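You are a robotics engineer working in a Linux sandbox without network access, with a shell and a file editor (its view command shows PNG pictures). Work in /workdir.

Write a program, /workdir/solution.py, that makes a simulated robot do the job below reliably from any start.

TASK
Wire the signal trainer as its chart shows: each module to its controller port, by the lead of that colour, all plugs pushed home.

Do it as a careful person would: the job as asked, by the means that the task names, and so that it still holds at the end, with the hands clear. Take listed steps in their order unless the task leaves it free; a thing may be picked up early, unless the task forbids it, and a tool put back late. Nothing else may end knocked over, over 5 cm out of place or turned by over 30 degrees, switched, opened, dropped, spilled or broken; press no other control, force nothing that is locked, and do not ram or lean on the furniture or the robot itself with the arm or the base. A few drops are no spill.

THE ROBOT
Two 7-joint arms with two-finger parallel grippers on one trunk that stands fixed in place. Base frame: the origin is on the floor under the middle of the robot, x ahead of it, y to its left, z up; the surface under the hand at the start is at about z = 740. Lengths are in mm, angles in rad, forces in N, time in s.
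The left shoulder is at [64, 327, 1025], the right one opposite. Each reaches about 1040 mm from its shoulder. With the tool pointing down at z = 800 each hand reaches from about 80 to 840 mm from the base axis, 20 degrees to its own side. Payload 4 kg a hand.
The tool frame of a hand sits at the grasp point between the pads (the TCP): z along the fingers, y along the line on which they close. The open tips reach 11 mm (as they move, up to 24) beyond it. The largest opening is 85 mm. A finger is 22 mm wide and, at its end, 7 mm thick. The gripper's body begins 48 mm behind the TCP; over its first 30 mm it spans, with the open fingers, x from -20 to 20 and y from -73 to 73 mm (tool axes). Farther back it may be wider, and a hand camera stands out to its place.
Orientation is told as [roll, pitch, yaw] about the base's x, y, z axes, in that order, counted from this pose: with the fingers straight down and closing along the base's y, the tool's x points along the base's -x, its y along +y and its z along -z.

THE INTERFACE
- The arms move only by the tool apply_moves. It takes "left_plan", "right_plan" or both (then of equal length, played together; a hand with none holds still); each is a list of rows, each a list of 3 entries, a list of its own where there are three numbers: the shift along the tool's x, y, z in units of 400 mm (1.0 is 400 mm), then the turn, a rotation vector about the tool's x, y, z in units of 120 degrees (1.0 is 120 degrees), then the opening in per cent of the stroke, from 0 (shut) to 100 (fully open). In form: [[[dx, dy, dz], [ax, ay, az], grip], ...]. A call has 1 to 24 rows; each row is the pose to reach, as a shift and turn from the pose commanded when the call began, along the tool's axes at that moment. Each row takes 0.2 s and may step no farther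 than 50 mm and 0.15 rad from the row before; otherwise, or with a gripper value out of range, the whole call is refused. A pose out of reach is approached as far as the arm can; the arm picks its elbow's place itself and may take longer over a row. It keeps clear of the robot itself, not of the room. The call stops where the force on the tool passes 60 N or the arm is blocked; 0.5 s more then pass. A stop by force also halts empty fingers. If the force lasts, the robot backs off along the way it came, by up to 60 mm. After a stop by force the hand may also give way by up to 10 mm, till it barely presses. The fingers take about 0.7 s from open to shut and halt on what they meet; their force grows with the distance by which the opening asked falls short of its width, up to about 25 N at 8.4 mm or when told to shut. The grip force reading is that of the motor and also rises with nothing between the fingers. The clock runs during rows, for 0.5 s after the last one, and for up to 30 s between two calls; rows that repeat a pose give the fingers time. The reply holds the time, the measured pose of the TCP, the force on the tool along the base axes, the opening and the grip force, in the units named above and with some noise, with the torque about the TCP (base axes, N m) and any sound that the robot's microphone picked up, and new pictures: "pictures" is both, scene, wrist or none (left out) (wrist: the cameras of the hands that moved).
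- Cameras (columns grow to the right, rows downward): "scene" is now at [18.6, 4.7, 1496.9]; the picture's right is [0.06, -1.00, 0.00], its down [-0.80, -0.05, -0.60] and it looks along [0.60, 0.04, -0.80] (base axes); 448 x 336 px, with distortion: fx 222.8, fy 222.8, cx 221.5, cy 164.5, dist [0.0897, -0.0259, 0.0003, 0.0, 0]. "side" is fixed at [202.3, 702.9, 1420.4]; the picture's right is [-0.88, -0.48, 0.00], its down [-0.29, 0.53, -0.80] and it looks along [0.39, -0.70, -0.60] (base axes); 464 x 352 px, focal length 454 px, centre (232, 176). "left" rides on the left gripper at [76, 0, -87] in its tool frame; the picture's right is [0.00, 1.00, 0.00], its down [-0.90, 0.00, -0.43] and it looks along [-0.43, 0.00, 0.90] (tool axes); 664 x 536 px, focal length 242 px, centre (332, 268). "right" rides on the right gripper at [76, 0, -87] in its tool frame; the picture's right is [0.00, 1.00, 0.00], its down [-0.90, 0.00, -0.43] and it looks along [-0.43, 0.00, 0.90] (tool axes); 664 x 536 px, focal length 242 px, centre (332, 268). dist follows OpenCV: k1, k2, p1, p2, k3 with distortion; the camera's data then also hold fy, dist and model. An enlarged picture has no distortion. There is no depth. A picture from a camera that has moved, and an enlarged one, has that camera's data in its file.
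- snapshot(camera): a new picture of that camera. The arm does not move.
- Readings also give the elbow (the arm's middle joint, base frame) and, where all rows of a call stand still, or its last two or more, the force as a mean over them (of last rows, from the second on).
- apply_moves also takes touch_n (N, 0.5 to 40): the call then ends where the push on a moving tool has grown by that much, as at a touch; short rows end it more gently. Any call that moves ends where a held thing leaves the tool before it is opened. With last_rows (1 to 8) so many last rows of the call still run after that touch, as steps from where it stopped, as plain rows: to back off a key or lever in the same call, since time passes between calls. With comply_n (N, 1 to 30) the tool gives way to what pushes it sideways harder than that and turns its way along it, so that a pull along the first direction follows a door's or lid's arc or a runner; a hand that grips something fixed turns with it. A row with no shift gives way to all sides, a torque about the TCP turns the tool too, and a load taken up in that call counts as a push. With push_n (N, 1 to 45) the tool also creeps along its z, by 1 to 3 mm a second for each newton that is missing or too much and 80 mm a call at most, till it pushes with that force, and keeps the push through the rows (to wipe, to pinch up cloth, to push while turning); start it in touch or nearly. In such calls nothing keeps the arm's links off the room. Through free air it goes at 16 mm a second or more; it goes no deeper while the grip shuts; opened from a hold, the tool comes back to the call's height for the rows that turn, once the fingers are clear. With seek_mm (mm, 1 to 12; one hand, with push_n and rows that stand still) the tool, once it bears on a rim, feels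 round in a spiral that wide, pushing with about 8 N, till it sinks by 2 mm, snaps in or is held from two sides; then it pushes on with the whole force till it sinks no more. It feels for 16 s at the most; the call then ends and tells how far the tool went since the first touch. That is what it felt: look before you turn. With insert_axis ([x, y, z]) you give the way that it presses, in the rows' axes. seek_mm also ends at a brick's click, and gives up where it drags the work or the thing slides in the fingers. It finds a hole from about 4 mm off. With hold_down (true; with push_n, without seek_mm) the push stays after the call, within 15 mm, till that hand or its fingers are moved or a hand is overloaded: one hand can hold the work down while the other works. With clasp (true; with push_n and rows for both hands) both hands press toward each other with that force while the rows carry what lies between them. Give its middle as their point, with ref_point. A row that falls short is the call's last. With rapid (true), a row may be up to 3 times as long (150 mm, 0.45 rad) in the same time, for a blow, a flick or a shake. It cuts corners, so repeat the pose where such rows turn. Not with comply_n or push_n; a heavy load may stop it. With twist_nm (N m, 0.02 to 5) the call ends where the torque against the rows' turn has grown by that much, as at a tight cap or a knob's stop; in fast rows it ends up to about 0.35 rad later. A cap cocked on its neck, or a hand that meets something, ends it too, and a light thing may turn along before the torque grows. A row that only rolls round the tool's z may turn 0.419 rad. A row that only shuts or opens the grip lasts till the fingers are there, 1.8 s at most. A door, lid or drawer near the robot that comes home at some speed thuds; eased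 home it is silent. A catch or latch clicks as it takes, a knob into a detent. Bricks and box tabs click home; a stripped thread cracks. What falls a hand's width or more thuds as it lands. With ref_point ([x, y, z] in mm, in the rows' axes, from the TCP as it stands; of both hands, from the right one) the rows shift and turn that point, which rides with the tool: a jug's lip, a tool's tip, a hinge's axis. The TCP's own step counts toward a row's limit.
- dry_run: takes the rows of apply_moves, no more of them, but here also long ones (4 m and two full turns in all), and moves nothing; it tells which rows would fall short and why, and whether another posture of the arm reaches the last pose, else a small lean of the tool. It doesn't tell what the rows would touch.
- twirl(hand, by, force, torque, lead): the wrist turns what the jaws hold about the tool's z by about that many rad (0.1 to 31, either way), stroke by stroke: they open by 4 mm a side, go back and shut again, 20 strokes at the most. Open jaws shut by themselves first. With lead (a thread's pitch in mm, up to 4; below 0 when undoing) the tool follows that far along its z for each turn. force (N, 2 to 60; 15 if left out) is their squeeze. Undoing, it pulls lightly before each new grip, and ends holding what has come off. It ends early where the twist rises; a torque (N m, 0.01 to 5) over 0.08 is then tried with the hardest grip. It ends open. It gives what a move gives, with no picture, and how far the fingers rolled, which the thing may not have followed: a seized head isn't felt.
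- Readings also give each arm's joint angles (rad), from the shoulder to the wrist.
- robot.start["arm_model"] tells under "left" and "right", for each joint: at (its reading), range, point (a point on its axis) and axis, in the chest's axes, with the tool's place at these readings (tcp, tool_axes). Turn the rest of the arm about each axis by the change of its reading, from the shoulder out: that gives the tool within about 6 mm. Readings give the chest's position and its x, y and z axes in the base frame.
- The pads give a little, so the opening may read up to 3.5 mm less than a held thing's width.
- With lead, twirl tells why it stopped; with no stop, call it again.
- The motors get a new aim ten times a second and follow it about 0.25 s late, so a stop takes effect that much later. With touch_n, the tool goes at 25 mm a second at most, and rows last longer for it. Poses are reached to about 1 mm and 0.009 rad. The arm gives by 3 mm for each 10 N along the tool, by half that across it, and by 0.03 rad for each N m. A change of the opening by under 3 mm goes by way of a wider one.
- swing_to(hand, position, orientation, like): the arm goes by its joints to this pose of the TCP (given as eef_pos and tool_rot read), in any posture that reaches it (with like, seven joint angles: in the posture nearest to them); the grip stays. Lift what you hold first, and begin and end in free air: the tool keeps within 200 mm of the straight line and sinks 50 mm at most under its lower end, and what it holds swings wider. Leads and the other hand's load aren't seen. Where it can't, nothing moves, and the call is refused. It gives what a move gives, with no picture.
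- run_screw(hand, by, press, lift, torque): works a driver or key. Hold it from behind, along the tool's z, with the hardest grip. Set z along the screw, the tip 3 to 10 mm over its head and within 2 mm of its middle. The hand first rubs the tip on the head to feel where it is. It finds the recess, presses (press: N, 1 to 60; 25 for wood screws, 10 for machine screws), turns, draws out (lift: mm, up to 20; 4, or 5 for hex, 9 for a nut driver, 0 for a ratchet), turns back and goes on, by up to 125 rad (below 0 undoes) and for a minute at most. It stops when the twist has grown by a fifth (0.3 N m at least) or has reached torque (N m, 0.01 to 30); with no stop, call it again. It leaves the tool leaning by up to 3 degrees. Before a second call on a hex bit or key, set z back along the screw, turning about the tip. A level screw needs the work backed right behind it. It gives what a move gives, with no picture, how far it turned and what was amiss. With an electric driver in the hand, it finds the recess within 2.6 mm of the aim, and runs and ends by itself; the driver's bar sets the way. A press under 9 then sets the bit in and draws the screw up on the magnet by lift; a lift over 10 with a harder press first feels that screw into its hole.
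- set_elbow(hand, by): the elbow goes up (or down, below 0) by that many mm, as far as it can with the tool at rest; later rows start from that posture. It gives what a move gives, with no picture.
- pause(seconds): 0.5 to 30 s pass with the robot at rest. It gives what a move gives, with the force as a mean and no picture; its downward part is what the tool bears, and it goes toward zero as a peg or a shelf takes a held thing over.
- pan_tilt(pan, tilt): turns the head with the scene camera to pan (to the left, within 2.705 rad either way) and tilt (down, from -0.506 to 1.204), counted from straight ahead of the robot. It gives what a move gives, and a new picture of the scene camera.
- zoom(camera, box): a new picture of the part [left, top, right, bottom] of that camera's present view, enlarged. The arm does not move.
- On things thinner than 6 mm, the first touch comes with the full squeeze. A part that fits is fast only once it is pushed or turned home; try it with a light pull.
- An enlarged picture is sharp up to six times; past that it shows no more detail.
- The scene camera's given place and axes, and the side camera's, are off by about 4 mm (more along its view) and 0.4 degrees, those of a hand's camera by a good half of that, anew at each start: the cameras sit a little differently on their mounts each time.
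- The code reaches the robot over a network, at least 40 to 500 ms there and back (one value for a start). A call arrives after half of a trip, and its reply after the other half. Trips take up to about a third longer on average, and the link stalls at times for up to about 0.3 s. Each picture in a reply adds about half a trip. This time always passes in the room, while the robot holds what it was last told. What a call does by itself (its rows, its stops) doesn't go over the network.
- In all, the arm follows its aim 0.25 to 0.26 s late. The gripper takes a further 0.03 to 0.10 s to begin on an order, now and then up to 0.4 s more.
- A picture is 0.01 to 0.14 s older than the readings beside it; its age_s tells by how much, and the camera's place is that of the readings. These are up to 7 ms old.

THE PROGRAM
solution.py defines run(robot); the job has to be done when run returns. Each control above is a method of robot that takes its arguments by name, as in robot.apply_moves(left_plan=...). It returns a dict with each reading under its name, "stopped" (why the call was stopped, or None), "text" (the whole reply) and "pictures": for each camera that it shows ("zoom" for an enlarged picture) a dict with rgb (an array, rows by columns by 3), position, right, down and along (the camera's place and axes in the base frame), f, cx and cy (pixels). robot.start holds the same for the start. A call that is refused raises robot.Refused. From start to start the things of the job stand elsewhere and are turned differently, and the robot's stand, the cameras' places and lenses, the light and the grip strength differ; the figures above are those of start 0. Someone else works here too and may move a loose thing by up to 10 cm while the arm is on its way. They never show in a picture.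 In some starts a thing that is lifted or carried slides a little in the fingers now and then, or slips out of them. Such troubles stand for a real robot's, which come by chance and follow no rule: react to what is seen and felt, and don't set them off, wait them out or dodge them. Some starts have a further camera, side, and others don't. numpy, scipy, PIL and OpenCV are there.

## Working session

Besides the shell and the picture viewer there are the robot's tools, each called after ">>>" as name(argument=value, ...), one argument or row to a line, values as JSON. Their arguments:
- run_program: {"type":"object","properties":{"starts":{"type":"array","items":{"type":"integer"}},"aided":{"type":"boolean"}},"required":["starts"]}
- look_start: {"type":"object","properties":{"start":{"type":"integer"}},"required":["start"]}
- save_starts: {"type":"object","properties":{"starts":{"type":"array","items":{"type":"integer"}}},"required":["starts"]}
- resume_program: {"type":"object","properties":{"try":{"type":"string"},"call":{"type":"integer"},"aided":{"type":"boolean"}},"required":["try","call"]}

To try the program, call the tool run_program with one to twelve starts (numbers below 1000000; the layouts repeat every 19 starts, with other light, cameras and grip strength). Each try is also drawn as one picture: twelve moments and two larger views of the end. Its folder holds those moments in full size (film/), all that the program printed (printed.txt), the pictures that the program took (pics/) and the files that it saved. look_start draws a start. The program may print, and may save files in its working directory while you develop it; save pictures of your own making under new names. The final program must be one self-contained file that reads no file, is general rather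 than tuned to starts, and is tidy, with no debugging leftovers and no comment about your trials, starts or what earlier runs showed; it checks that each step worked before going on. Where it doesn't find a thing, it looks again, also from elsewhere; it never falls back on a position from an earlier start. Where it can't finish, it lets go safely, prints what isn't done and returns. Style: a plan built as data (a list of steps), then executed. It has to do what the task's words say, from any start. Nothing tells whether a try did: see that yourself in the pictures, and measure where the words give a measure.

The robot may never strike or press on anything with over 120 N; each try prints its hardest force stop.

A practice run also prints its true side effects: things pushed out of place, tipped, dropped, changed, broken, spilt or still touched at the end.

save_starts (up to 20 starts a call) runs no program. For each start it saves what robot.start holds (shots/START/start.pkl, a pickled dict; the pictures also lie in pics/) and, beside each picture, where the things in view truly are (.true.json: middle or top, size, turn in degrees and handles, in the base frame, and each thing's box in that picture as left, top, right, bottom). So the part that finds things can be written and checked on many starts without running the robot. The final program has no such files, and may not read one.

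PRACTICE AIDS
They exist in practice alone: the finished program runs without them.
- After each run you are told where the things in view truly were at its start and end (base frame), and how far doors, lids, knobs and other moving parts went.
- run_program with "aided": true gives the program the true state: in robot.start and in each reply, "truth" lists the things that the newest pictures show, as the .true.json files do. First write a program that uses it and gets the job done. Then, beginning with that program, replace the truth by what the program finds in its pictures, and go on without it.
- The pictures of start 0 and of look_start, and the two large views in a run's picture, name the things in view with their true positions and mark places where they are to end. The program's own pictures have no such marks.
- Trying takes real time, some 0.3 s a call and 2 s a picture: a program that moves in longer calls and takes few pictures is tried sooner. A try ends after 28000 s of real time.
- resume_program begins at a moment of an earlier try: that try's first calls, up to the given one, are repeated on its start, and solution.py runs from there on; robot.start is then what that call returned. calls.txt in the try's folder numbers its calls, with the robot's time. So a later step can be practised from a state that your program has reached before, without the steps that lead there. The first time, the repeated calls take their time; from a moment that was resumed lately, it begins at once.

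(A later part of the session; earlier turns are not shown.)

>>> run_program(
  starts=[16,17,18,0,1,5,14,4,13,15,6,2],
  aided=true,
)

```text
start 16: the program ran to its end; ended at 948 s after 473 calls; force stops 0; side effects: none; picture: runs/011_start16/film.png
truly, at the start (base frame, mm): blue lead middle [374.0, 190.0, 743.0]; blue plug middle [462.0, 255.0, 746.0], turned -78.0 degrees; blue plug middle [481.0, 167.0, 746.0], turned -78.0 degrees; green lead middle [383.0, 46.0, 743.0]; green plug middle [473.0, 109.0, 746.0], turned -80.0 degrees; green plug middle [489.0, 20.0, 746.0], turned -80.0 degrees; red lead middle [306.0, 73.0, 744.0]; red plug middle [414.0, 45.0, 747.0], turned -127.0 degrees; red plug middle [356.0, -23.0, 746.0], turned -128.0 degrees; yellow lead middle [360.0, -288.0, 743.0]; yellow plug middle [452.0, -229.0, 746.0], turned -81.0 degrees; yellow plug middle [466.0, -318.0, 746.0], turned -81.0 degrees
truly, at the end (base frame, mm): blue lead middle [459.0, -180.0, 784.0]; blue plug middle [538.0, -62.0, 785.0], turned -90.0 degrees; blue plug middle [538.0, -300.0, 785.0], turned -90.0 degrees; green lead middle [461.0, 122.0, 767.0]; green plug middle [538.0, 240.0, 785.0], turned -90.0 degrees; green plug middle [538.0, 2.0, 785.0], turned -91.0 degrees; red lead middle [444.0, -158.0, 771.0]; red plug middle [538.0, -210.0, 785.0], turned -90.0 degrees; red plug middle [538.0, -114.0, 785.0], turned 55.0 degrees; yellow lead middle [441.0, 102.0, 763.0]; yellow plug middle [538.0, 150.0, 785.0], turned -90.0 degrees; yellow plug middle [538.0, 54.0, 785.0], turned -90.0 degrees; folded orange t-shirt middle [473.0, 578.0, 769.0], turned -89.0 degrees; folded orange t-shirt middle [480.0, 581.0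, 749.0], turned -91.0 degrees; turret middle [550.0, -700.0, 775.0], turned -90.0 degrees; elbow housing middle [650.0, -697.0, 785.0], turned -90.0 degrees
all leads are connected and all plugs are home

start 17: the program ran to its end; ended at 1049 s after 473 calls; force stops 0; side effects: none; picture: runs/011_start17/film.png
truly, at the start (base frame, mm): blue lead middle [258.0, 114.0, 743.0]; blue plug middle [364.0, 141.0, 746.0], turned -100.0 degrees; blue plug middle [349.0, 52.0, 746.0], turned -100.0 degrees; green lead middle [241.0, -19.0, 743.0]; green plug middle [351.0, -14.0, 746.0], turned -112.0 degrees; green plug middle [318.0, -97.0, 746.0], turned -112.0 degrees; red lead middle [324.0, -63.0, 744.0]; red plug middle [437.0, -69.0, 746.0], turned -122.0 degrees; red plug middle [389.0, -146.0, 746.0], turned -122.0 degrees; yellow lead middle [337.0, -263.0, 743.0]; yellow plug middle [445.0, -243.0, 746.0], turned -104.0 degrees; yellow plug middle [424.0, -330.0, 746.0], turned -104.0 degrees
truly, at the end (base frame, mm): blue lead middle [410.0, -181.0, 773.0]; blue plug middle [488.0, -62.0, 785.0], turned -90.0 degrees; blue plug middle [488.0, -300.0, 785.0], turned -90.0 degrees; green lead middle [414.0, 126.0, 772.0]; green plug middle [488.0, 2.0, 785.0], turned -90.0 degrees; green plug middle [488.0, 240.0, 785.0], turned 90.0 degrees; red lead middle [392.0, -171.0, 763.0]; red plug middle [488.0, -114.0, 785.0], turned -90.0 degrees; red plug middle [488.0, -210.0, 785.0], turned -90.0 degrees; yellow lead middle [391.0, 101.0, 763.0]; yellow plug middle [488.0, 150.0, 784.0], turned -90.0 degrees; yellow plug middle [488.0, 54.0, 785.0], turned -90.0 degrees; folded orange t-shirt middle [423.0, 578.0, 769.0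], turned -89.0 degrees; folded orange t-shirt middle [430.0, 581.0, 749.0], turned -91.0 degrees; turret middle [500.0, -700.0, 775.0], turned -90.0 degrees; elbow housing middle [600.0, -697.0, 785.0], turned -90.0 degrees
all leads are connected and all plugs are home

start 18: the program ran to its end; ended at 915 s after 473 calls; force stops 0; side effects: none; picture: runs/011_start18/film.png
truly, at the start (base frame, mm): blue lead middle [392.0, 197.0, 743.0]; blue plug middle [492.0, 242.0, 746.0], turned -90.0 degrees; blue plug middle [493.0, 152.0, 746.0], turned -90.0 degrees; green lead middle [304.0, 52.0, 743.0]; green plug middle [414.0, 58.0, 746.0], turned -111.0 degrees; green plug middle [382.0, -26.0, 746.0], turned -111.0 degrees; red lead middle [327.0, -170.0, 743.0]; red plug middle [388.0, -78.0, 746.0], turned -57.0 degrees; red plug middle [434.0, -151.0, 746.0], turned -57.0 degrees; yellow lead middle [366.0, -272.0, 743.0]; yellow plug middle [465.0, -235.0, 746.0], turned -95.0 degrees; yellow plug middle [467.0, -320.0, 746.0], turned -94.0 degrees
truly, at the end (base frame, mm): blue lead middle [460.0, -181.0, 771.0]; blue plug middle [538.0, -62.0, 785.0], turned -90.0 degrees; blue plug middle [538.0, -300.0, 785.0], turned -90.0 degrees; green lead middle [461.0, 121.0, 767.0]; green plug middle [538.0, 240.0, 785.0], turned -90.0 degrees; green plug middle [538.0, 3.0, 785.0], turned -91.0 degrees; red lead middle [441.0, -162.0, 763.0]; red plug middle [538.0, -114.0, 785.0], turned -90.0 degrees; red plug middle [538.0, -210.0, 785.0], turned -90.0 degrees; yellow lead middle [441.0, 101.0, 764.0]; yellow plug middle [538.0, 150.0, 785.0], turned -90.0 degrees; yellow plug middle [538.0, 54.0, 785.0], turned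 -90.0 degrees; folded orange t-shirt middle [473.0, 578.0, 769.0], turned -89.0 degrees; folded orange t-shirt middle [480.0, 581.0, 749.0], turned -91.0 degrees; turret middle [550.0, -700.0, 775.0], turned -90.0 degrees; elbow housing middle [650.0, -697.0, 785.0], turned -90.0 degrees
all leads are connected and all plugs are home

start 0: the program ran to its end; ended at 985 s after 463 calls; force stops 0; side effects: none; picture: runs/011_start0/film.png
truly, at the start (base frame, mm): blue lead middle [419.0, 191.0, 743.0]; blue plug middle [511.0, 250.0, 746.0], turned -81.0 degrees; blue plug middle [525.0, 161.0, 746.0], turned -81.0 degrees; green lead middle [470.0, 5.0, 746.0]; green plug middle [535.0, 78.0, 747.0], turned -76.0 degrees; green plug middle [592.0, -2.0, 746.0], turned -74.0 degrees; red lead middle [464.0, 7.0, 743.0]; red plug middle [569.0, 41.0, 746.0], turned -97.0 degrees; red plug middle [558.0, -48.0, 746.0], turned -96.0 degrees; yellow lead middle [454.0, -194.0, 743.0]; yellow plug middle [545.0, -134.0, 746.0], turned -81.0 degrees; yellow plug middle [560.0, -223.0, 746.0], turned -81.0 degrees
truly, at the end (base frame, mm): blue lead middle [569.0, -83.0, 766.0]; blue plug middle [638.0, -200.0, 785.0], turned -90.0 degrees; blue plug middle [638.0, 38.0, 785.0], turned -90.0 degrees; green lead middle [564.0, 226.0, 779.0]; green plug middle [638.0, 102.0, 785.0], turned -90.0 degrees; green plug middle [638.0, 340.0, 785.0], turned 90.0 degrees; red lead middle [541.0, -62.0, 764.0]; red plug middle [638.0, -14.0, 785.0], turned -90.0 degrees; red plug middle [638.0, -110.0, 785.0], turned -90.0 degrees; yellow lead middle [545.0, 198.0, 773.0]; yellow plug middle [638.0, 154.0, 785.0], turned 27.0 degrees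; yellow plug middle [638.0, 250.0, 785.0], turned -90.0 degrees; folded orange t-shirt middle [573.0, 678.0, 769.0], turned -89.0 degrees; folded orange t-shirt middle [580.0, 681.0, 749.0], turned -91.0 degrees; turret middle [650.0, -600.0, 775.0], turned -90.0 degrees
all leads are connected and all plugs are home

start 1: the program ran to its end; ended at 4270 s after 1682 calls; force stops 1, the hardest at 118 N; side effects: none; picture: runs/011_start1/film.png
truly, at the start (base frame, mm): blue lead middle [291.0, 358.0, 743.0]; blue plug middle [400.0, 356.0, 746.0], turned -115.0 degrees; blue plug middle [362.0, 275.0, 746.0], turned -115.0 degrees; green lead middle [266.0, 144.0, 743.0]; green plug middle [365.0, 192.0, 746.0], turned -88.0 degrees; green plug middle [368.0, 102.0, 746.0], turned -88.0 degrees; red lead middle [352.0, -5.0, 743.0]; red plug middle [453.0, 37.0, 746.0], turned -92.0 degrees; red plug middle [451.0, -53.0, 746.0], turned -92.0 degrees; yellow lead middle [335.0, -97.0, 743.0]; yellow plug middle [445.0, -104.0, 746.0], turned -117.0 degrees; yellow plug middle [403.0, -184.0, 746.0], turned -117.0 degrees; folded orange t-shirt middle [424.0, 678.0, 769.0], turned -89.0 degrees; folded orange t-shirt middle [431.0, 681.0, 749.0], turned -91.0 degrees
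truly, at the end (base frame, mm): blue lead middle [352.0, -15.0, 752.0]; blue plug middle [488.0, 38.0, 785.0], turned -90.0 degrees; blue plug middle [333.0, -166.0, 748.0], turned -168.0 degrees; green lead middle [411.0, 221.0, 767.0]; green plug middle [488.0, 340.0, 785.0], turned -90.0 degrees; green plug middle [488.0, 102.0, 785.0], turned -91.0 degrees; red lead middle [389.0, -45.0, 755.0]; red plug middle [488.0, -14.0, 785.0], turned -90.0 degrees; red plug middle [478.0, -29.0, 748.0], turned -58.0 degrees; yellow lead middle [392.0, 203.0, 763.0]; yellow plug middle [488.0, 250.0, 785.0], turned -90.0 degrees; yellow plug middle [488.0, 154.0, 785.0], turned -90.0 degrees; folded orange t-shirt middle [424.0, 678.0, 769.0], turned -89.0 degrees; turret middle [500.0, -600.0, 775.0], turned -90.0 degrees; folded orange t-shirt middle [431.0, 681.0, 749.0], turned -91.0 degrees; elbow housing middle [600.0, -597.0, 785.0], turned -90.0 degrees
ead at VALVE and OUT A: the fingers closed to 0.1 mm
trouble, connect the blue lead at VALVE and OUT A: the fingers closed to 0.1 mm
trouble, connect the blue lead at VALVE and OUT A: the fingers closed to 0.1 mm
trouble, connect the blue lead at VALVE and OUT A: the fingers closed to 0.1 mm
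trouble, connect the blue lead at VALVE and OUT A: the fingers closed to 0.1 mm
trouble, connect the blue lead at VALVE and OUT A: the fingers closed to 0.1 mm
trouble, connect the blue lead at VALVE and OUT A: the fingers closed to 0.1 mm
trouble, connect the red lead at LAMP and OUT B: the fingers closed to 0.1 mm
trouble, connect the red lead at LAMP and OUT B: the fingers closed to 0.1 mm
trouble, connect the red lead at LAMP and OUT B: the fingers closed to 0.1 mm
trouble, connect the red lead at LAMP and OUT B: the fingers closed to 0.1 mm
trouble, connect the red lead at LAMP and OUT B: the fingers closed to 0.1 mm
trouble, connect the red lead at LAMP and OUT B: the fingers closed to 0.1 mm
trouble, connect the red lead at LAMP and OUT B: the fingers closed to 0.1 mm
trouble, connect the blue lead at VALVE and OUT A: the fingers closed to 0.1 mm
trouble, connect the blue lead at VALVE and OUT A: the fingers closed to 0.1 mm
trouble, connect the blue lead at VALVE and OUT A: the fingers closed to 0.1 mm
trouble, connect the blue lead at VALVE and OUT A: the fingers closed to 0.1 mm
trouble, connect the blue lead at VALVE and OUT A: the fingers closed to 0.1 mm
trouble, connect the blue lead at VALVE and OUT A: the fingers closed to 0.1 mm
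trouble, connect the blue lead at VALVE and OUT A: the fingers closed to 0.1 mm
trouble, connect the red lead at LAMP and OUT B: the fingers closed to 0.1 mm
trouble, connect the red lead at LAMP and OUT B: the fingers closed to 0.1 mm
trouble, connect the red lead at LAMP and OUT B: the fingers closed to 0.1 mm
trouble, connect the red lead at LAMP and OUT B: the fingers closed to 0.1 mm
trouble, connect the red lead at LAMP and OUT B: the fingers closed to 0.1 mm
trouble, connect the red lead at LAMP and OUT B: the fingers closed to 0.1 mm
trouble, connect the red lead at LAMP and OUT B: the fingers closed to 0.1 mm
trouble, connect the blue lead at VALVE and OUT A: the fingers closed to 0.1 mm
trouble, connect the blue lead at VALVE and OUT A: no plug of it can be taken hold of
not done: connect the red lead at LAMP and OUT B; connect the blue lead at VALVE and OUT A; check the blue lead at VALVE; check the red lead at LAMP

start 5: the program ran to its end; ended at 988 s after 469 calls; force stops 0; side effects: none; picture: runs/011_start5/film.png
truly, at the start (base frame, mm): blue lead middle [342.0, 272.0, 743.0]; blue plug middle [408.0, 359.0, 746.0], turned -61.0 degrees; blue plug middle [451.0, 281.0, 746.0], turned -61.0 degrees; green lead middle [323.0, 128.0, 743.0]; green plug middle [419.0, 182.0, 746.0], turned -85.0 degrees; green plug middle [427.0, 92.0, 746.0], turned -85.0 degrees; red lead middle [256.0, 34.0, 743.0]; red plug middle [365.0, 47.0, 746.0], turned -108.0 degrees; red plug middle [338.0, -39.0, 746.0], turned -108.0 degrees; yellow lead middle [343.0, -229.0, 743.0]; yellow plug middle [445.0, -188.0, 746.0], turned -92.0 degrees; yellow plug middle [442.0, -278.0, 746.0], turned -92.0 degrees; folded orange t-shirt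 middle [424.0, 678.0, 769.0], turned -89.0 degrees
truly, at the end (base frame, mm): blue lead middle [412.0, -78.0, 781.0]; blue plug middle [488.0, -200.0, 785.0], turned -90.0 degrees; blue plug middle [488.0, 38.0, 785.0], turned 90.0 degrees; green lead middle [412.0, 222.0, 765.0]; green plug middle [488.0, 340.0, 785.0], turned -90.0 degrees; green plug middle [488.0, 102.0, 785.0], turned -91.0 degrees; red lead middle [391.0, -62.0, 765.0]; red plug middle [488.0, -14.0, 785.0], turned -90.0 degrees; red plug middle [488.0, -110.0, 785.0], turned -90.0 degrees; yellow lead middle [393.0, 197.0, 771.0]; yellow plug middle [488.0, 154.0, 785.0], turned 90.0 degrees; yellow plug middle [488.0, 250.0, 785.0], turned -90.0 degrees; folded orange t-shirt middle [424.0, 678.0, 769.0], turned -89.0 degrees; turret middle [500.0, -600.0, 775.0], turned -90.0 degrees; folded orange t-shirt middle [431.0, 681.0, 749.0], turned -91.0 degrees; elbow housing middle [600.0, -597.0, 785.0], turned -90.0 degrees
all leads are connected and all plugs are home

start 14: the program ran to its end; ended at 881 s after 469 calls; force stops 0; side effects: none; picture: runs/011_start14/film.png
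truly, at the start (base frame, mm): blue lead middle [387.0, 283.0, 743.0]; blue plug middle [493.0, 311.0, 746.0], turned -100.0 degrees; blue plug middle [478.0, 222.0, 746.0], turned -100.0 degrees; green lead middle [370.0, 55.0, 743.0]; green plug middle [479.0, 66.0, 746.0], turned -109.0 degrees; green plug middle [451.0, -20.0, 746.0], turned -109.0 degrees; red lead middle [330.0, -101.0, 743.0]; red plug middle [440.0, -97.0, 746.0], turned -112.0 degrees; red plug middle [406.0, -180.0, 746.0], turned -112.0 degrees; yellow lead middle [394.0, -310.0, 743.0]; yellow plug middle [481.0, -243.0, 746.0], turned -77.0 degrees; yellow plug middle [502.0, -331.0, 746.0], turned -77.0 degrees
truly, at the end (base frame, mm): blue lead middle [459.0, -180.0, 773.0]; blue plug middle [538.0, -62.0, 785.0], turned -89.0 degrees; blue plug middle [538.0, -300.0, 785.0], turned -90.0 degrees; green lead middle [461.0, 121.0, 766.0]; green plug middle [538.0, 240.0, 785.0], turned -89.0 degrees; green plug middle [538.0, 2.0, 785.0], turned -90.0 degrees; red lead middle [441.0, -162.0, 764.0]; red plug middle [538.0, -114.0, 785.0], turned -90.0 degrees; red plug middle [538.0, -210.0, 785.0], turned -90.0 degrees; yellow lead middle [441.0, 103.0, 763.0]; yellow plug middle [538.0, 150.0, 785.0], turned -90.0 degrees; yellow plug middle [538.0, 54.0, 785.0], turned -90.0 degrees; folded orange t-shirt middle [473.0, 578.0, 769.0], turned -89.0 degrees; folded orange t-shirt middle [480.0, 581.0, 749.0], turned -91.0 degrees; turret middle [550.0, -700.0, 775.0], turned -90.0 degrees; elbow housing middle [650.0, -697.0, 785.0], turned -90.0 degrees
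all leads are connected and all plugs are home

start 4: the program ran to its end; ended at 998 s after 461 calls; force stops 0; side effects: none; picture: runs/011_start4/film.png
truly, at the start (base frame, mm): blue lead middle [412.0, 167.0, 743.0]; blue plug middle [517.0, 200.0, 746.0], turned -97.0 degrees; blue plug middle [505.0, 110.0, 746.0], turned -97.0 degrees; green lead middle [462.0, 8.0, 744.0]; green plug middle [569.0, 33.0, 746.0], turned -101.0 degrees; green plug middle [552.0, -55.0, 746.0], turned -101.0 degrees; red lead middle [450.0, -36.0, 743.0]; red plug middle [557.0, -12.0, 746.0], turned -101.0 degrees; red plug middle [539.0, -100.0, 746.0], turned -102.0 degrees; yellow lead middle [449.0, -185.0, 743.0]; yellow plug middle [558.0, -202.0, 746.0], turned -123.0 degrees; yellow plug middle [509.0, -277.0, 746.0], turned -123.0 degrees
truly, at the end (base frame, mm): blue lead middle [559.0, -131.0, 772.0]; blue plug middle [638.0, -12.0, 785.0], turned -90.0 degrees; blue plug middle [638.0, -250.0, 785.0], turned -91.0 degrees; green lead middle [562.0, 175.0, 779.0]; green plug middle [638.0, 52.0, 785.0], turned -90.0 degrees; green plug middle [638.0, 290.0, 785.0], turned 90.0 degrees; red lead middle [541.0, -112.0, 763.0]; red plug middle [638.0, -64.0, 785.0], turned -90.0 degrees; red plug middle [638.0, -160.0, 785.0], turned -90.0 degrees; yellow lead middle [542.0, 148.0, 772.0]; yellow plug middle [638.0, 104.0, 785.0], turned 90.0 degrees; yellow plug middle [638.0, 200.0, 785.0], turned -90.0 degrees; folded orange t-shirt middle [573.0, 628.0, 769.0], turned -89.0 degrees; folded orange t-shirt middle [580.0, 631.0, 749.0], turned -91.0 degrees; turret middle [650.0, -650.0, 775.0], turned -90.0 degrees
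all leads are connected and all plugs are home

start 13: the program ran to its end; ended at 973 s after 500 calls; force stops 0; side effects: none; picture: runs/011_start13/film.png
truly, at the start (base frame, mm): blue lead middle [437.0, 273.0, 743.0]; blue plug middle [516.0, 349.0, 746.0], turned -70.0 degrees; blue plug middle [546.0, 265.0, 746.0], turned -70.0 degrees; green lead middle [376.0, 31.0, 743.0]; green plug middle [473.0, 81.0, 746.0], turned -87.0 degrees; green plug middle [478.0, -9.0, 746.0], turned -87.0 degrees; red lead middle [339.0, -4.0, 744.0]; red plug middle [441.0, 38.0, 746.0], turned -92.0 degrees; red plug middle [438.0, -52.0, 746.0], turned -92.0 degrees; yellow lead middle [407.0, -99.0, 743.0]; yellow plug middle [519.0, -115.0, 746.0], turned -126.0 degrees; yellow plug middle [466.0, -188.0, 746.0], turned -126.0 degrees; folded orange t-shirt middle [523.0, 678.0, 769.0], turned -89.0 degrees
truly, at the end (base frame, mm): blue lead middle [510.0, -80.0, 773.0]; blue plug middle [588.0, 38.0, 785.0], turned -90.0 degrees; blue plug middle [588.0, -200.0, 785.0], turned -90.0 degrees; green lead middle [513.0, 222.0, 763.0]; green plug middle [588.0, 340.0, 785.0], turned -89.0 degrees; green plug middle [588.0, 102.0, 785.0], turned -90.0 degrees; red lead middle [491.0, -60.0, 763.0]; red plug middle [588.0, -14.0, 785.0], turned -90.0 degrees; red plug middle [588.0, -110.0, 785.0], turned -90.0 degrees; yellow lead middle [493.0, 202.0, 772.0]; yellow plug middle [588.0, 154.0, 784.0], turned 92.0 degrees; yellow plug middle [588.0, 250.0, 785.0], turned -90.0 degrees; folded orange t-shirt middle [523.0, 678.0, 769.0], turned -89.0 degrees; folded orange t-shirt middle [530.0, 681.0, 749.0], turned -91.0 degrees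; turret middle [600.0, -600.0, 775.0], turned -90.0 degrees; dial ring middle [600.0, -700.0, 745.0], turned -90.0 degrees
all leads are connected and all plugs are home

start 15: the program ran to its end; ended at 1071 s after 483 calls; force stops 0; side effects: none; picture: runs/011_start15/film.png
truly, at the start (base frame, mm): blue lead middle [315.0, 277.0, 743.0]; blue plug middle [394.0, 353.0, 746.0], turned -70.0 degrees; blue plug middle [425.0, 269.0, 746.0], turned -70.0 degrees; green lead middle [357.0, 51.0, 743.0]; green plug middle [419.0, 142.0, 746.0], turned -58.0 degrees; green plug middle [466.0, 65.0, 746.0], turned -58.0 degrees; red lead middle [384.0, -68.0, 743.0]; red plug middle [481.0, -27.0, 746.0], turned -86.0 degrees; red plug middle [487.0, -117.0, 746.0], turned -86.0 degrees; yellow lead middle [229.0, -91.0, 741.0]; yellow plug middle [335.0, -62.0, 747.0], turned -99.0 degrees; yellow plug middle [321.0, -152.0, 746.0], turned -99.0 degrees
truly, at the end (base frame, mm): blue lead middle [475.0, -137.0, 776.0]; blue plug middle [538.0, -250.0, 785.0], turned 90.0 degrees; blue plug middle [538.0, -12.0, 785.0], turned -89.0 degrees; green lead middle [462.0, 171.0, 765.0]; green plug middle [538.0, 290.0, 785.0], turned -90.0 degrees; green plug middle [538.0, 52.0, 785.0], turned -90.0 degrees; red lead middle [445.0, -115.0, 760.0]; red plug middle [538.0, -160.0, 785.0], turned 90.0 degrees; red plug middle [538.0, -64.0, 785.0], turned -90.0 degrees; yellow lead middle [442.0, 148.0, 771.0]; yellow plug middle [538.0, 104.0, 785.0], turned 90.0 degrees; yellow plug middle [538.0, 200.0, 785.0], turned -90.0 degrees; folded orange t-shirt middle [474.0, 628.0, 769.0], turned -89.0 degrees; folded orange t-shirt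 middle [481.0, 631.0, 749.0], turned -91.0 degrees; turret middle [550.0, -650.0, 775.0], turned -90.0 degrees; elbow housing middle [650.0, -647.0, 785.0], turned -90.0 degrees
all leads are connected and all plugs are home

start 6: the program ran to its end; ended at 1017 s after 451 calls; force stops 0; side effects: none; picture: runs/011_start6/film.png
truly, at the start (base frame, mm): blue lead middle [450.0, 246.0, 743.0]; blue plug middle [521.0, 330.0, 746.0], turned -64.0 degrees; blue plug middle [560.0, 249.0, 746.0], turned -64.0 degrees; green lead middle [403.0, 60.0, 743.0]; green plug middle [497.0, 117.0, 746.0], turned -83.0 degrees; green plug middle [508.0, 28.0, 746.0], turned -83.0 degrees; red lead middle [430.0, -79.0, 743.0]; red plug middle [524.0, -23.0, 746.0], turned -83.0 degrees; red plug middle [535.0, -112.0, 746.0], turned -83.0 degrees; yellow lead middle [492.0, -188.0, 743.0]; yellow plug middle [601.0, -204.0, 746.0], turned -122.0 degrees; yellow plug middle [553.0, -280.0, 746.0], turned -122.0 degrees
truly, at the end (base frame, mm): blue lead middle [562.0, -128.0, 781.0]; blue plug middle [638.0, -250.0, 785.0], turned -90.0 degrees; blue plug middle [638.0, -12.0, 785.0], turned 90.0 degrees; green lead middle [561.0, 171.0, 766.0]; green plug middle [638.0, 290.0, 785.0], turned -90.0 degrees; green plug middle [638.0, 52.0, 785.0], turned -90.0 degrees; red lead middle [541.0, -111.0, 764.0]; red plug middle [638.0, -64.0, 785.0], turned -90.0 degrees; red plug middle [638.0, -160.0, 785.0], turned -90.0 degrees; yellow lead middle [542.0, 153.0, 763.0]; yellow plug middle [638.0, 200.0, 785.0], turned -90.0 degrees; yellow plug middle [638.0, 104.0, 785.0], turned -90.0 degrees; folded orange t-shirt middle [573.0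, 628.0, 769.0], turned -89.0 degrees; folded orange t-shirt middle [580.0, 631.0, 749.0], turned -91.0 degrees; turret middle [650.0, -650.0, 775.0], turned -90.0 degrees
all leads are connected and all plugs are home

start 2: the program ran to its end; ended at 1294 s after 565 calls; force stops 0; side effects: none; picture: runs/011_start2/film.png
truly, at the start (base frame, mm): blue lead middle [371.0, 79.0, 744.0]; blue plug middle [479.0, 99.0, 746.0], turned -103.0 degrees; blue plug middle [457.0, 12.0, 746.0], turned -103.0 degrees; green lead middle [306.0, 17.0, 743.0]; green plug middle [411.0, 49.0, 746.0], turned -98.0 degrees; green plug middle [399.0, -41.0, 746.0], turned -98.0 degrees; red lead middle [371.0, -203.0, 743.0]; red plug middle [450.0, -128.0, 746.0], turned -70.0 degrees; red plug middle [481.0, -212.0, 746.0], turned -71.0 degrees; yellow lead middle [304.0, -174.0, 745.0]; yellow plug middle [411.0, -186.0, 747.0], turned -120.0 degrees; yellow plug middle [375.0, -256.0, 749.0], turned -115.0 degrees
truly, at the end (base frame, mm): blue lead middle [462.0, -228.0, 783.0]; blue plug middle [538.0, -350.0, 785.0], turned -90.0 degrees; blue plug middle [538.0, -112.0, 785.0], turned 90.0 degrees; green lead middle [459.0, 70.0, 785.0]; green plug middle [538.0, 190.0, 785.0], turned -90.0 degrees; green plug middle [538.0, -48.0, 785.0], turned -90.0 degrees; red lead middle [441.0, -212.0, 764.0]; red plug middle [538.0, -164.0, 785.0], turned -90.0 degrees; red plug middle [538.0, -260.0, 785.0], turned -90.0 degrees; yellow lead middle [445.0, 62.0, 772.0]; yellow plug middle [538.0, 4.0, 785.0], turned -90.0 degrees; yellow plug middle [538.0, 100.0, 785.0], turned 90.0 degrees; folded orange t-shirt middle [473.0, 528.0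, 769.0], turned -89.0 degrees; folded orange t-shirt middle [480.0, 531.0, 749.0], turned -91.0 degrees; turret middle [550.0, -750.0, 775.0], turned -90.0 degrees
trouble, connect the blue lead at VALVE and OUT A: something lies under the fingers
trouble, connect the blue lead at VALVE and OUT A: something lies under the fingers
all leads are connected and all plugs are home
```

```bash
cd /workdir; cp solution.py dev/v011.py; grep -vE "pushed|ring score|# eye|# read" runs/011_start1/log.txt | head -110 | cut -c1-230
```

```text
  # rings 21 0.91
  # split swing [128. 120. 107.  95.  78.  59.  39.  26.  23.  34.  57.]
  # split swing [28. 17.  8.  6.  6.  7.  7.  6.  9. 19. 32.]
  # split swing [30. 28. 26. 24. 21. 19. 15. 16. 20. 25. 32.]
  # split swing [ 61.  21.   2.  -3.   7.  19.  34.  53.  81. 103. 128.]
  # split swing [216. 190. 166. 140. 104.  69.  33.   6.   9.  19.  57.]
  # split swing [29. 19. 11.  7.  8.  8.  8.  7. 11. 20. 32.]
  # split swing [29. 27. 25. 23. 20. 18. 17. 19. 22. 26. 32.]
  # calibrated 56 0.25 (Trainer(middle=array([499.67,  69.14, 784.29]), yaw=np.float64(-0.0012297531507670604), offsets=array([-270.33, -180.16,  -84.13,  -32.09,   31.94,   83.95,  180.11,  270.05]), labels=['VALVE', 'LAMP', 'OUT
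  # split swing [ 63.  17.  -8.  -1.  14.  31.  73. 116. 159. 194. 221.]
  # survey {'red': [(48, -122, 0), (45, -32, 0)], 'yellow': [(54, -172, -24), (96, -252, -30)], 'green': [(133, 31, 0), (132, 121, 0)], 'blue': [(137, 205, -24), (98, 285, -24)]} seated 0
  # plan [('green', 75, set()), ('yellow', 344, set()), ('red', 55, {'yellow'}), ('blue', 396, set())]
  # ===== connect the green lead at BUTTON and IN B 118.6
  # survey {'red': [(48, -122, 0), (45, -32, 0)], 'yellow': [(54, -172, -24), (96, -252, -30)], 'green': [(132, 31, 0), (132, 121, 0)], 'blue': [(137, 205, -24), (100, 286, -24)]} seated 0
  # fit [365.45 101.19 746.18] [-0.1 -0.4  1.8] 1.0
  # truth err [-0.56 -0.75  0.2 ] None yaw -0.2 tilt 90 0.4
  # saved 1 {'red': 739, 'yellow': 0, 'green': 70, 'blue': 0}
  # grasp left 1.0 24.0 -4 0.2
  # target Target(colour='green', socket='IN B', mate='BUTTON') [134.26  31.88   6.89]
  # gripped 13.3 [-0.69 -0.43 -0.04] [-0.11 -0.02  0.01]
  # fit [463.4   99.14 785.05] [-1.1 -1.3 -0.6] 1.0
  # held [-4.86  0.   20.73] [-4.32 -0.56 21.31] tip shift [ 0.6  -0.67  0.87] 1.0 ring [0.   0.03 0.16]
  # truth err [-0.6  -0.89  0.03] [-0.18 -0.32  0.72] yaw 0.3 tilt 90 -0.7
  # aim [-3.21  0.21 -0.12]
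    ### 185.2 apply_moves ['heard: snap']
  # eased [14.19  0.21  0.48] [-4.17 -1.07 -1.13] ['heard: snap']
  # ===== connect the green lead at BUTTON and IN B 204.2
  # survey {'red': [(48, -122, 0), (45, -32, 0)], 'yellow': [(54, -172, -24), (96, -252, -30)], 'green': [(125, 135, 42)], 'blue': [(137, 205, -24), (99, 286, -24)]} seated 1
  # fit [371.59 203.29 746.75] [-14.4   1.2  41.7] 1.0
  # truth err [ 1.08 -0.37 -1.29] None yaw -0.3 tilt 90 -1.2
  # saved 2 {'red': 0, 'yellow': 0, 'green': 59, 'blue': 2517}
  # grasp left 1.0 24.0 -4 0.2
  # target Target(colour='green', socket='BUTTON', mate='IN B') [128.24 134.     7.45]
  # gripped 13.3 [-0.62  0.17  0.83] [ 0.18  0.05 -0.32]
  # fit [461.48 338.69 784.78] [ 0.1 -3.   0.5] 1.0
  # held [-4.   -0.   21.03] [-4.45 -0.58 21.33] tip shift [-0.56 -0.37 -0.27] 1.0 ring [-0.   -0.09 -0.04]
  # truth err [ 0.48 -0.29 -1.19] [-0.02  0.28 -1.03] yaw -0.5 tilt 91 1.0
  # aim [-3.73  0.15  0.22]
    ### 277.2 apply_moves ['heard: snap']
  # eased [14.57  0.25  0.62] [-3.92  0.64 -0.76] ['heard: snap']
  # ===== connect the yellow lead at SENSOR and IN A 299.4
  # survey {'red': [(48, -122, 0), (45, -32, 0)], 'yellow': [(54, -172, -24), (96, -252, -30)], 'blue': [(137, 205, -24), (98, 285, -24)]} seated 2
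  # fit [ 442.56 -103.48  746.5 ] [  0.    0.2 -27.5] 1.0
  # truth err [-0.67 -0.4   0.49] None yaw -0.5 tilt 90 -0.2
  # saved 3 {'red': 2553, 'yellow': 70, 'green': 0, 'blue': 0}
  # grasp left 1.0 24.0 -4 0.2
  # target Target(colour='yellow', socket='SENSOR', mate='IN A') [  56.9  -172.68    7.21]
  # gripped 12.5 [-1.27  0.14  0.22] [-0.21  0.11  0.27]
  # landing [165.    50.11 386.35]
  # fit [462.58 247.64 783.74] [-1.2 -1.1  0.2] 1.0
  # held [-5.16  0.   20.94] [-5.08 -0.59 21.32] tip shift [ 0.18 -0.49  0.83] 1.0 ring [-0.   -0.26 -0.01]
  # truth err [-0.42 -0.35 -0.29] [-0.42  0.23  0.13] yaw 0.2 tilt 90 -0.9
  # aim [-2.92 -0.26  0.21]
    ### 410.7 apply_moves ['heard: snap']
  # eased [14.38  0.54  0.41] [-4.03  0.24 -1.54] ['heard: snap']
  # ===== connect the yellow lead at SENSOR and IN A 433.7
  # survey {'red': [(45, -32, 0), (48, -122, 0)], 'yellow': [(177, 21, -72)], 'blue': [(98, 285, -24), (138, 208, -18)]} seated 3
  # split swing [221. 189. 159. 111.  89.  49.  31.  43.  22.  46.  88.]
  # fit [321.88  89.43 747.94] [  7.8  -0.7 -71.6] 1.0
  # truth err [ 1.51 -1.47 -0.04] None yaw -0.6 tilt 90 0.7
  # saved 4 {'red': 211, 'yellow': 58, 'green': 0, 'blue': 0}
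  # grasp right 1.0 24.0 -4 0.2
  # target Target(colour='yellow', socket='IN A', mate='SENSOR') [177.81  20.07   8.65]
    ### 473.7 apply_moves ["stopped in row 10 (right hand): the force on the tool changed by as much as was asked; the commanded pose now lies on the row's line, as far along as "]
  # touched [ 0.01  0.37 -0.57]
  # gripped 13.1 [ 0.21  0.87 -0.17] [0.04 0.15 0.21]
  # fit [457.98 153.59 782.29] [-1.  -1.4  0.3] 0.92
  # held [-4.85 -0.   19.35] [-1.77 -0.35 19.28] tip shift [ 3.15 -0.1   0.25] 0.92 ring [0.   0.21 0.07]
  # truth err [-1.02 -0.4   0.27] [ 2.01 -0.07  0.85] yaw 0.3 tilt 90 -0.6
  # aim [-2.6  -0.15  0.54]
    ### 510.3 apply_moves ['heard: snap']
  # eased [12.9   0.35  1.54] [-3.37  1.68 -0.15] ['heard: snap']
  # ===== connect the red lead at LAMP and OUT B 529.5
  # split swing [ 69.  31.  48.  22.  13.  33.  96. 118. 164. 190. 221.]
  # survey {'red': [(48, -122, 0), (45, -32, 0)], 'blue': [(136, 205, -24), (100, 286, -24)]} seated 4
  # split swing [130. 114.  99.  84.  69.  54.  42.  27.  32.  50.  54.]
  # fit [451.33  36.57 745.68] [-0.8 -0.2 -1.7] 1.0
  # truth err [ 0.33 -0.49 -0.31] None yaw 0.3 tilt 90 0.2
  # saved 5 {'red': 67, 'yellow': 0, 'green': 3872, 'blue': 0}
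  # grasp left 1.0 24.0 -4 0.2
  # target Target(colour='red', socket='OUT B', mate='LAMP') [ 48.3  -32.63   6.39]
  # gripped 13.3 [-0.04  1.48 -0.22] [-0.09 -0.32  0.5 ]
  # fit [460.66 -15.82 784.04] [-0.8 -3.3 -0.2] 1.0
  # held [-4.58 -0.   21.22] [-4.07 -0.84 21.58] tip shift [ 0.41 -0.89 -0.13] 1.0 ring [0.   0.06 0.58]
  # truth err [ 0.66 -0.83 -0.92] [ 1.09  0.01 -0.5 ] yaw -0.3 tilt 91 1.3
  # aim [-3.31  0.08  0.18]
    ### 595.2 apply_moves ['heard: snap']
  # eased [15.39  0.18 -0.32] [-2.93 -1.05 -0.73] ['heard: snap']
  # ===== connect the red lead at LAMP and OUT B 621.2
  # split swing [ 68.  32.  36.  50.  63.  71.  85. 100. 110. 120. 130.]
  # survey {'red': [(47, -126, 18)], 'blue': [(136, 205, -24), (99, 286, -24)]} seated 5
  # fit [449.13 -58.33 746.85] [17.9  1.1 17.7] 1.0
  # truth err [-0.96 -1.72 -1.19] None yaw -0.3 tilt 90 -1.1
  # saved 6 {'red': 4778, 'yellow': 0, 'green': 0, 'blue': 0}
  # grasp right 1.0 24.0 -4 0.2
  # target Target(colour='red', socket='LAMP', mate='OUT B') [  50.38 -127.53    7.55]
    ### 664.0 apply_moves ['stopped in row 2 (right hand): the force on the tool passed its limit at 118 N (the readings are from after the stop); the commanded pose is now the m']
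  # gripped 0.1 [ 2.17 -7.01  3.32] [-1.65 -3.32  8.3 ]
  # failed the fingers closed to 0.1 mm 0.1
  # TROUBLE the fingers closed to 0.1 mm 
  # ===== connect the red lead at LAMP and OUT B 679.7
  # survey {'red': [(36, -106, 30)], 'blue': [(136, 205, -24), (98, 285, -24)]} seated 5
  # fit [474.66 -31.75 747.06] [18.2  0.9 31.7] 0.97
  # truth err [-1.63 -1.7  -0.97] None yaw -0.3 tilt 90 -0.9
  # saved 7 {'red': 5625, 'yellow': 0, 'green': 0, 'blue': 0}
  # rest [  90.   -150.      6.35] -0.07045966538186778 189.42280749687984
  # set aside right 3.6 15.6 [-17.81 -11.91  18.35]
  # gripped 0.1 [-0.06  0.06 -0.09] [0.09 0.04 0.05]
  # TROUBLE the fingers closed to 0.1 mm 
  # ===== connect the red lead at LAMP and OUT B 741.6
```

View /workdir/runs/011_start1/film.png

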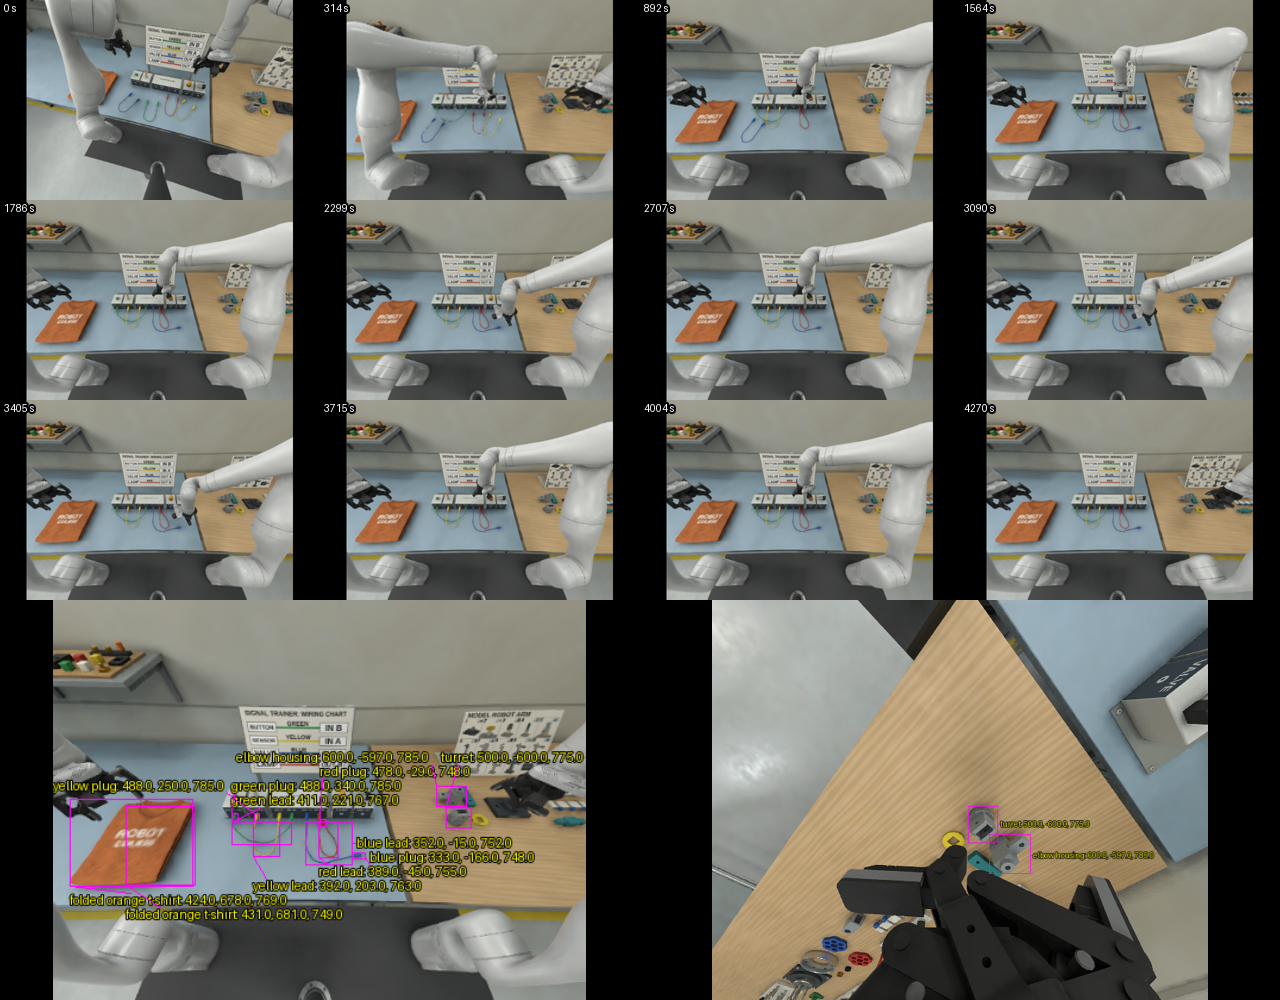

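```bash
cd /workdir; ls runs | tail -30; ls runs/011_start1 | head -30; grep -n "66[0-9]\.\|65[0-9]\." runs/011_start1/calls.txt | head -30
```

```text
007_start8
008_start0
009_start0
009_start1
009_start14
009_start5
010_start10
010_start11
010_start12
010_start13
010_start15
010_start2
010_start3
010_start4
010_start6
010_start7
010_start8
010_start9
011_start0
011_start1
011_start13
011_start14
011_start15
011_start16
011_start17
011_start18
011_start2
011_start4
011_start5
011_start6
calls.txt
close01.pkl
close02.pkl
close03.pkl
close04.pkl
close05.pkl
close06.pkl
close07.pkl
close08.pkl
close09.pkl
close10.pkl
close11.pkl
close12.pkl
close13.pkl
close14.pkl
close15.pkl
close16.pkl
close17.pkl
close18.pkl
close19.pkl
close20.pkl
close21.pkl
close22.pkl
close23.pkl
close24.pkl
close25.pkl
close26.pkl
close27.pkl
close28.pkl
close29.pkl
274:274 650.9 s apply_moves
275:275 652.5 s apply_moves
276:276 654.4 s apply_moves
277:277 655.8 s apply_moves
278:278 657.1 s apply_moves
279:279 658.5 s apply_moves
280:280 659.8 s apply_moves
281:281 662.6 s apply_moves
282:282 664.0 s apply_moves
665:665 1650.1 s swing_to
666:666 1651.6 s apply_moves
667:667 1652.1 s zoom
668:668 1654.3 s apply_moves
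669:669 1654.8 s zoom
670:670 1657.0 s apply_moves
671:671 1657.4 s zoom
672:672 1659.7 s snapshot
673:673 1664.3 s apply_moves
674:674 1665.9 s apply_moves
675:675 1667.9 s apply_moves
676:676 1669.2 s apply_moves
1040:1040 2650.2 s apply_moves
1041:1041 2652.2 s apply_moves
1042:1042 2653.7 s apply_moves
1043:1043 2655.0 s apply_moves
1044:1044 2656.3 s apply_moves
1045:1045 2657.8 s apply_moves
1046:1046 2660.6 s apply_moves
1047:1047 2666.8 s apply_moves
1436:1436 3651.2 s apply_moves
```

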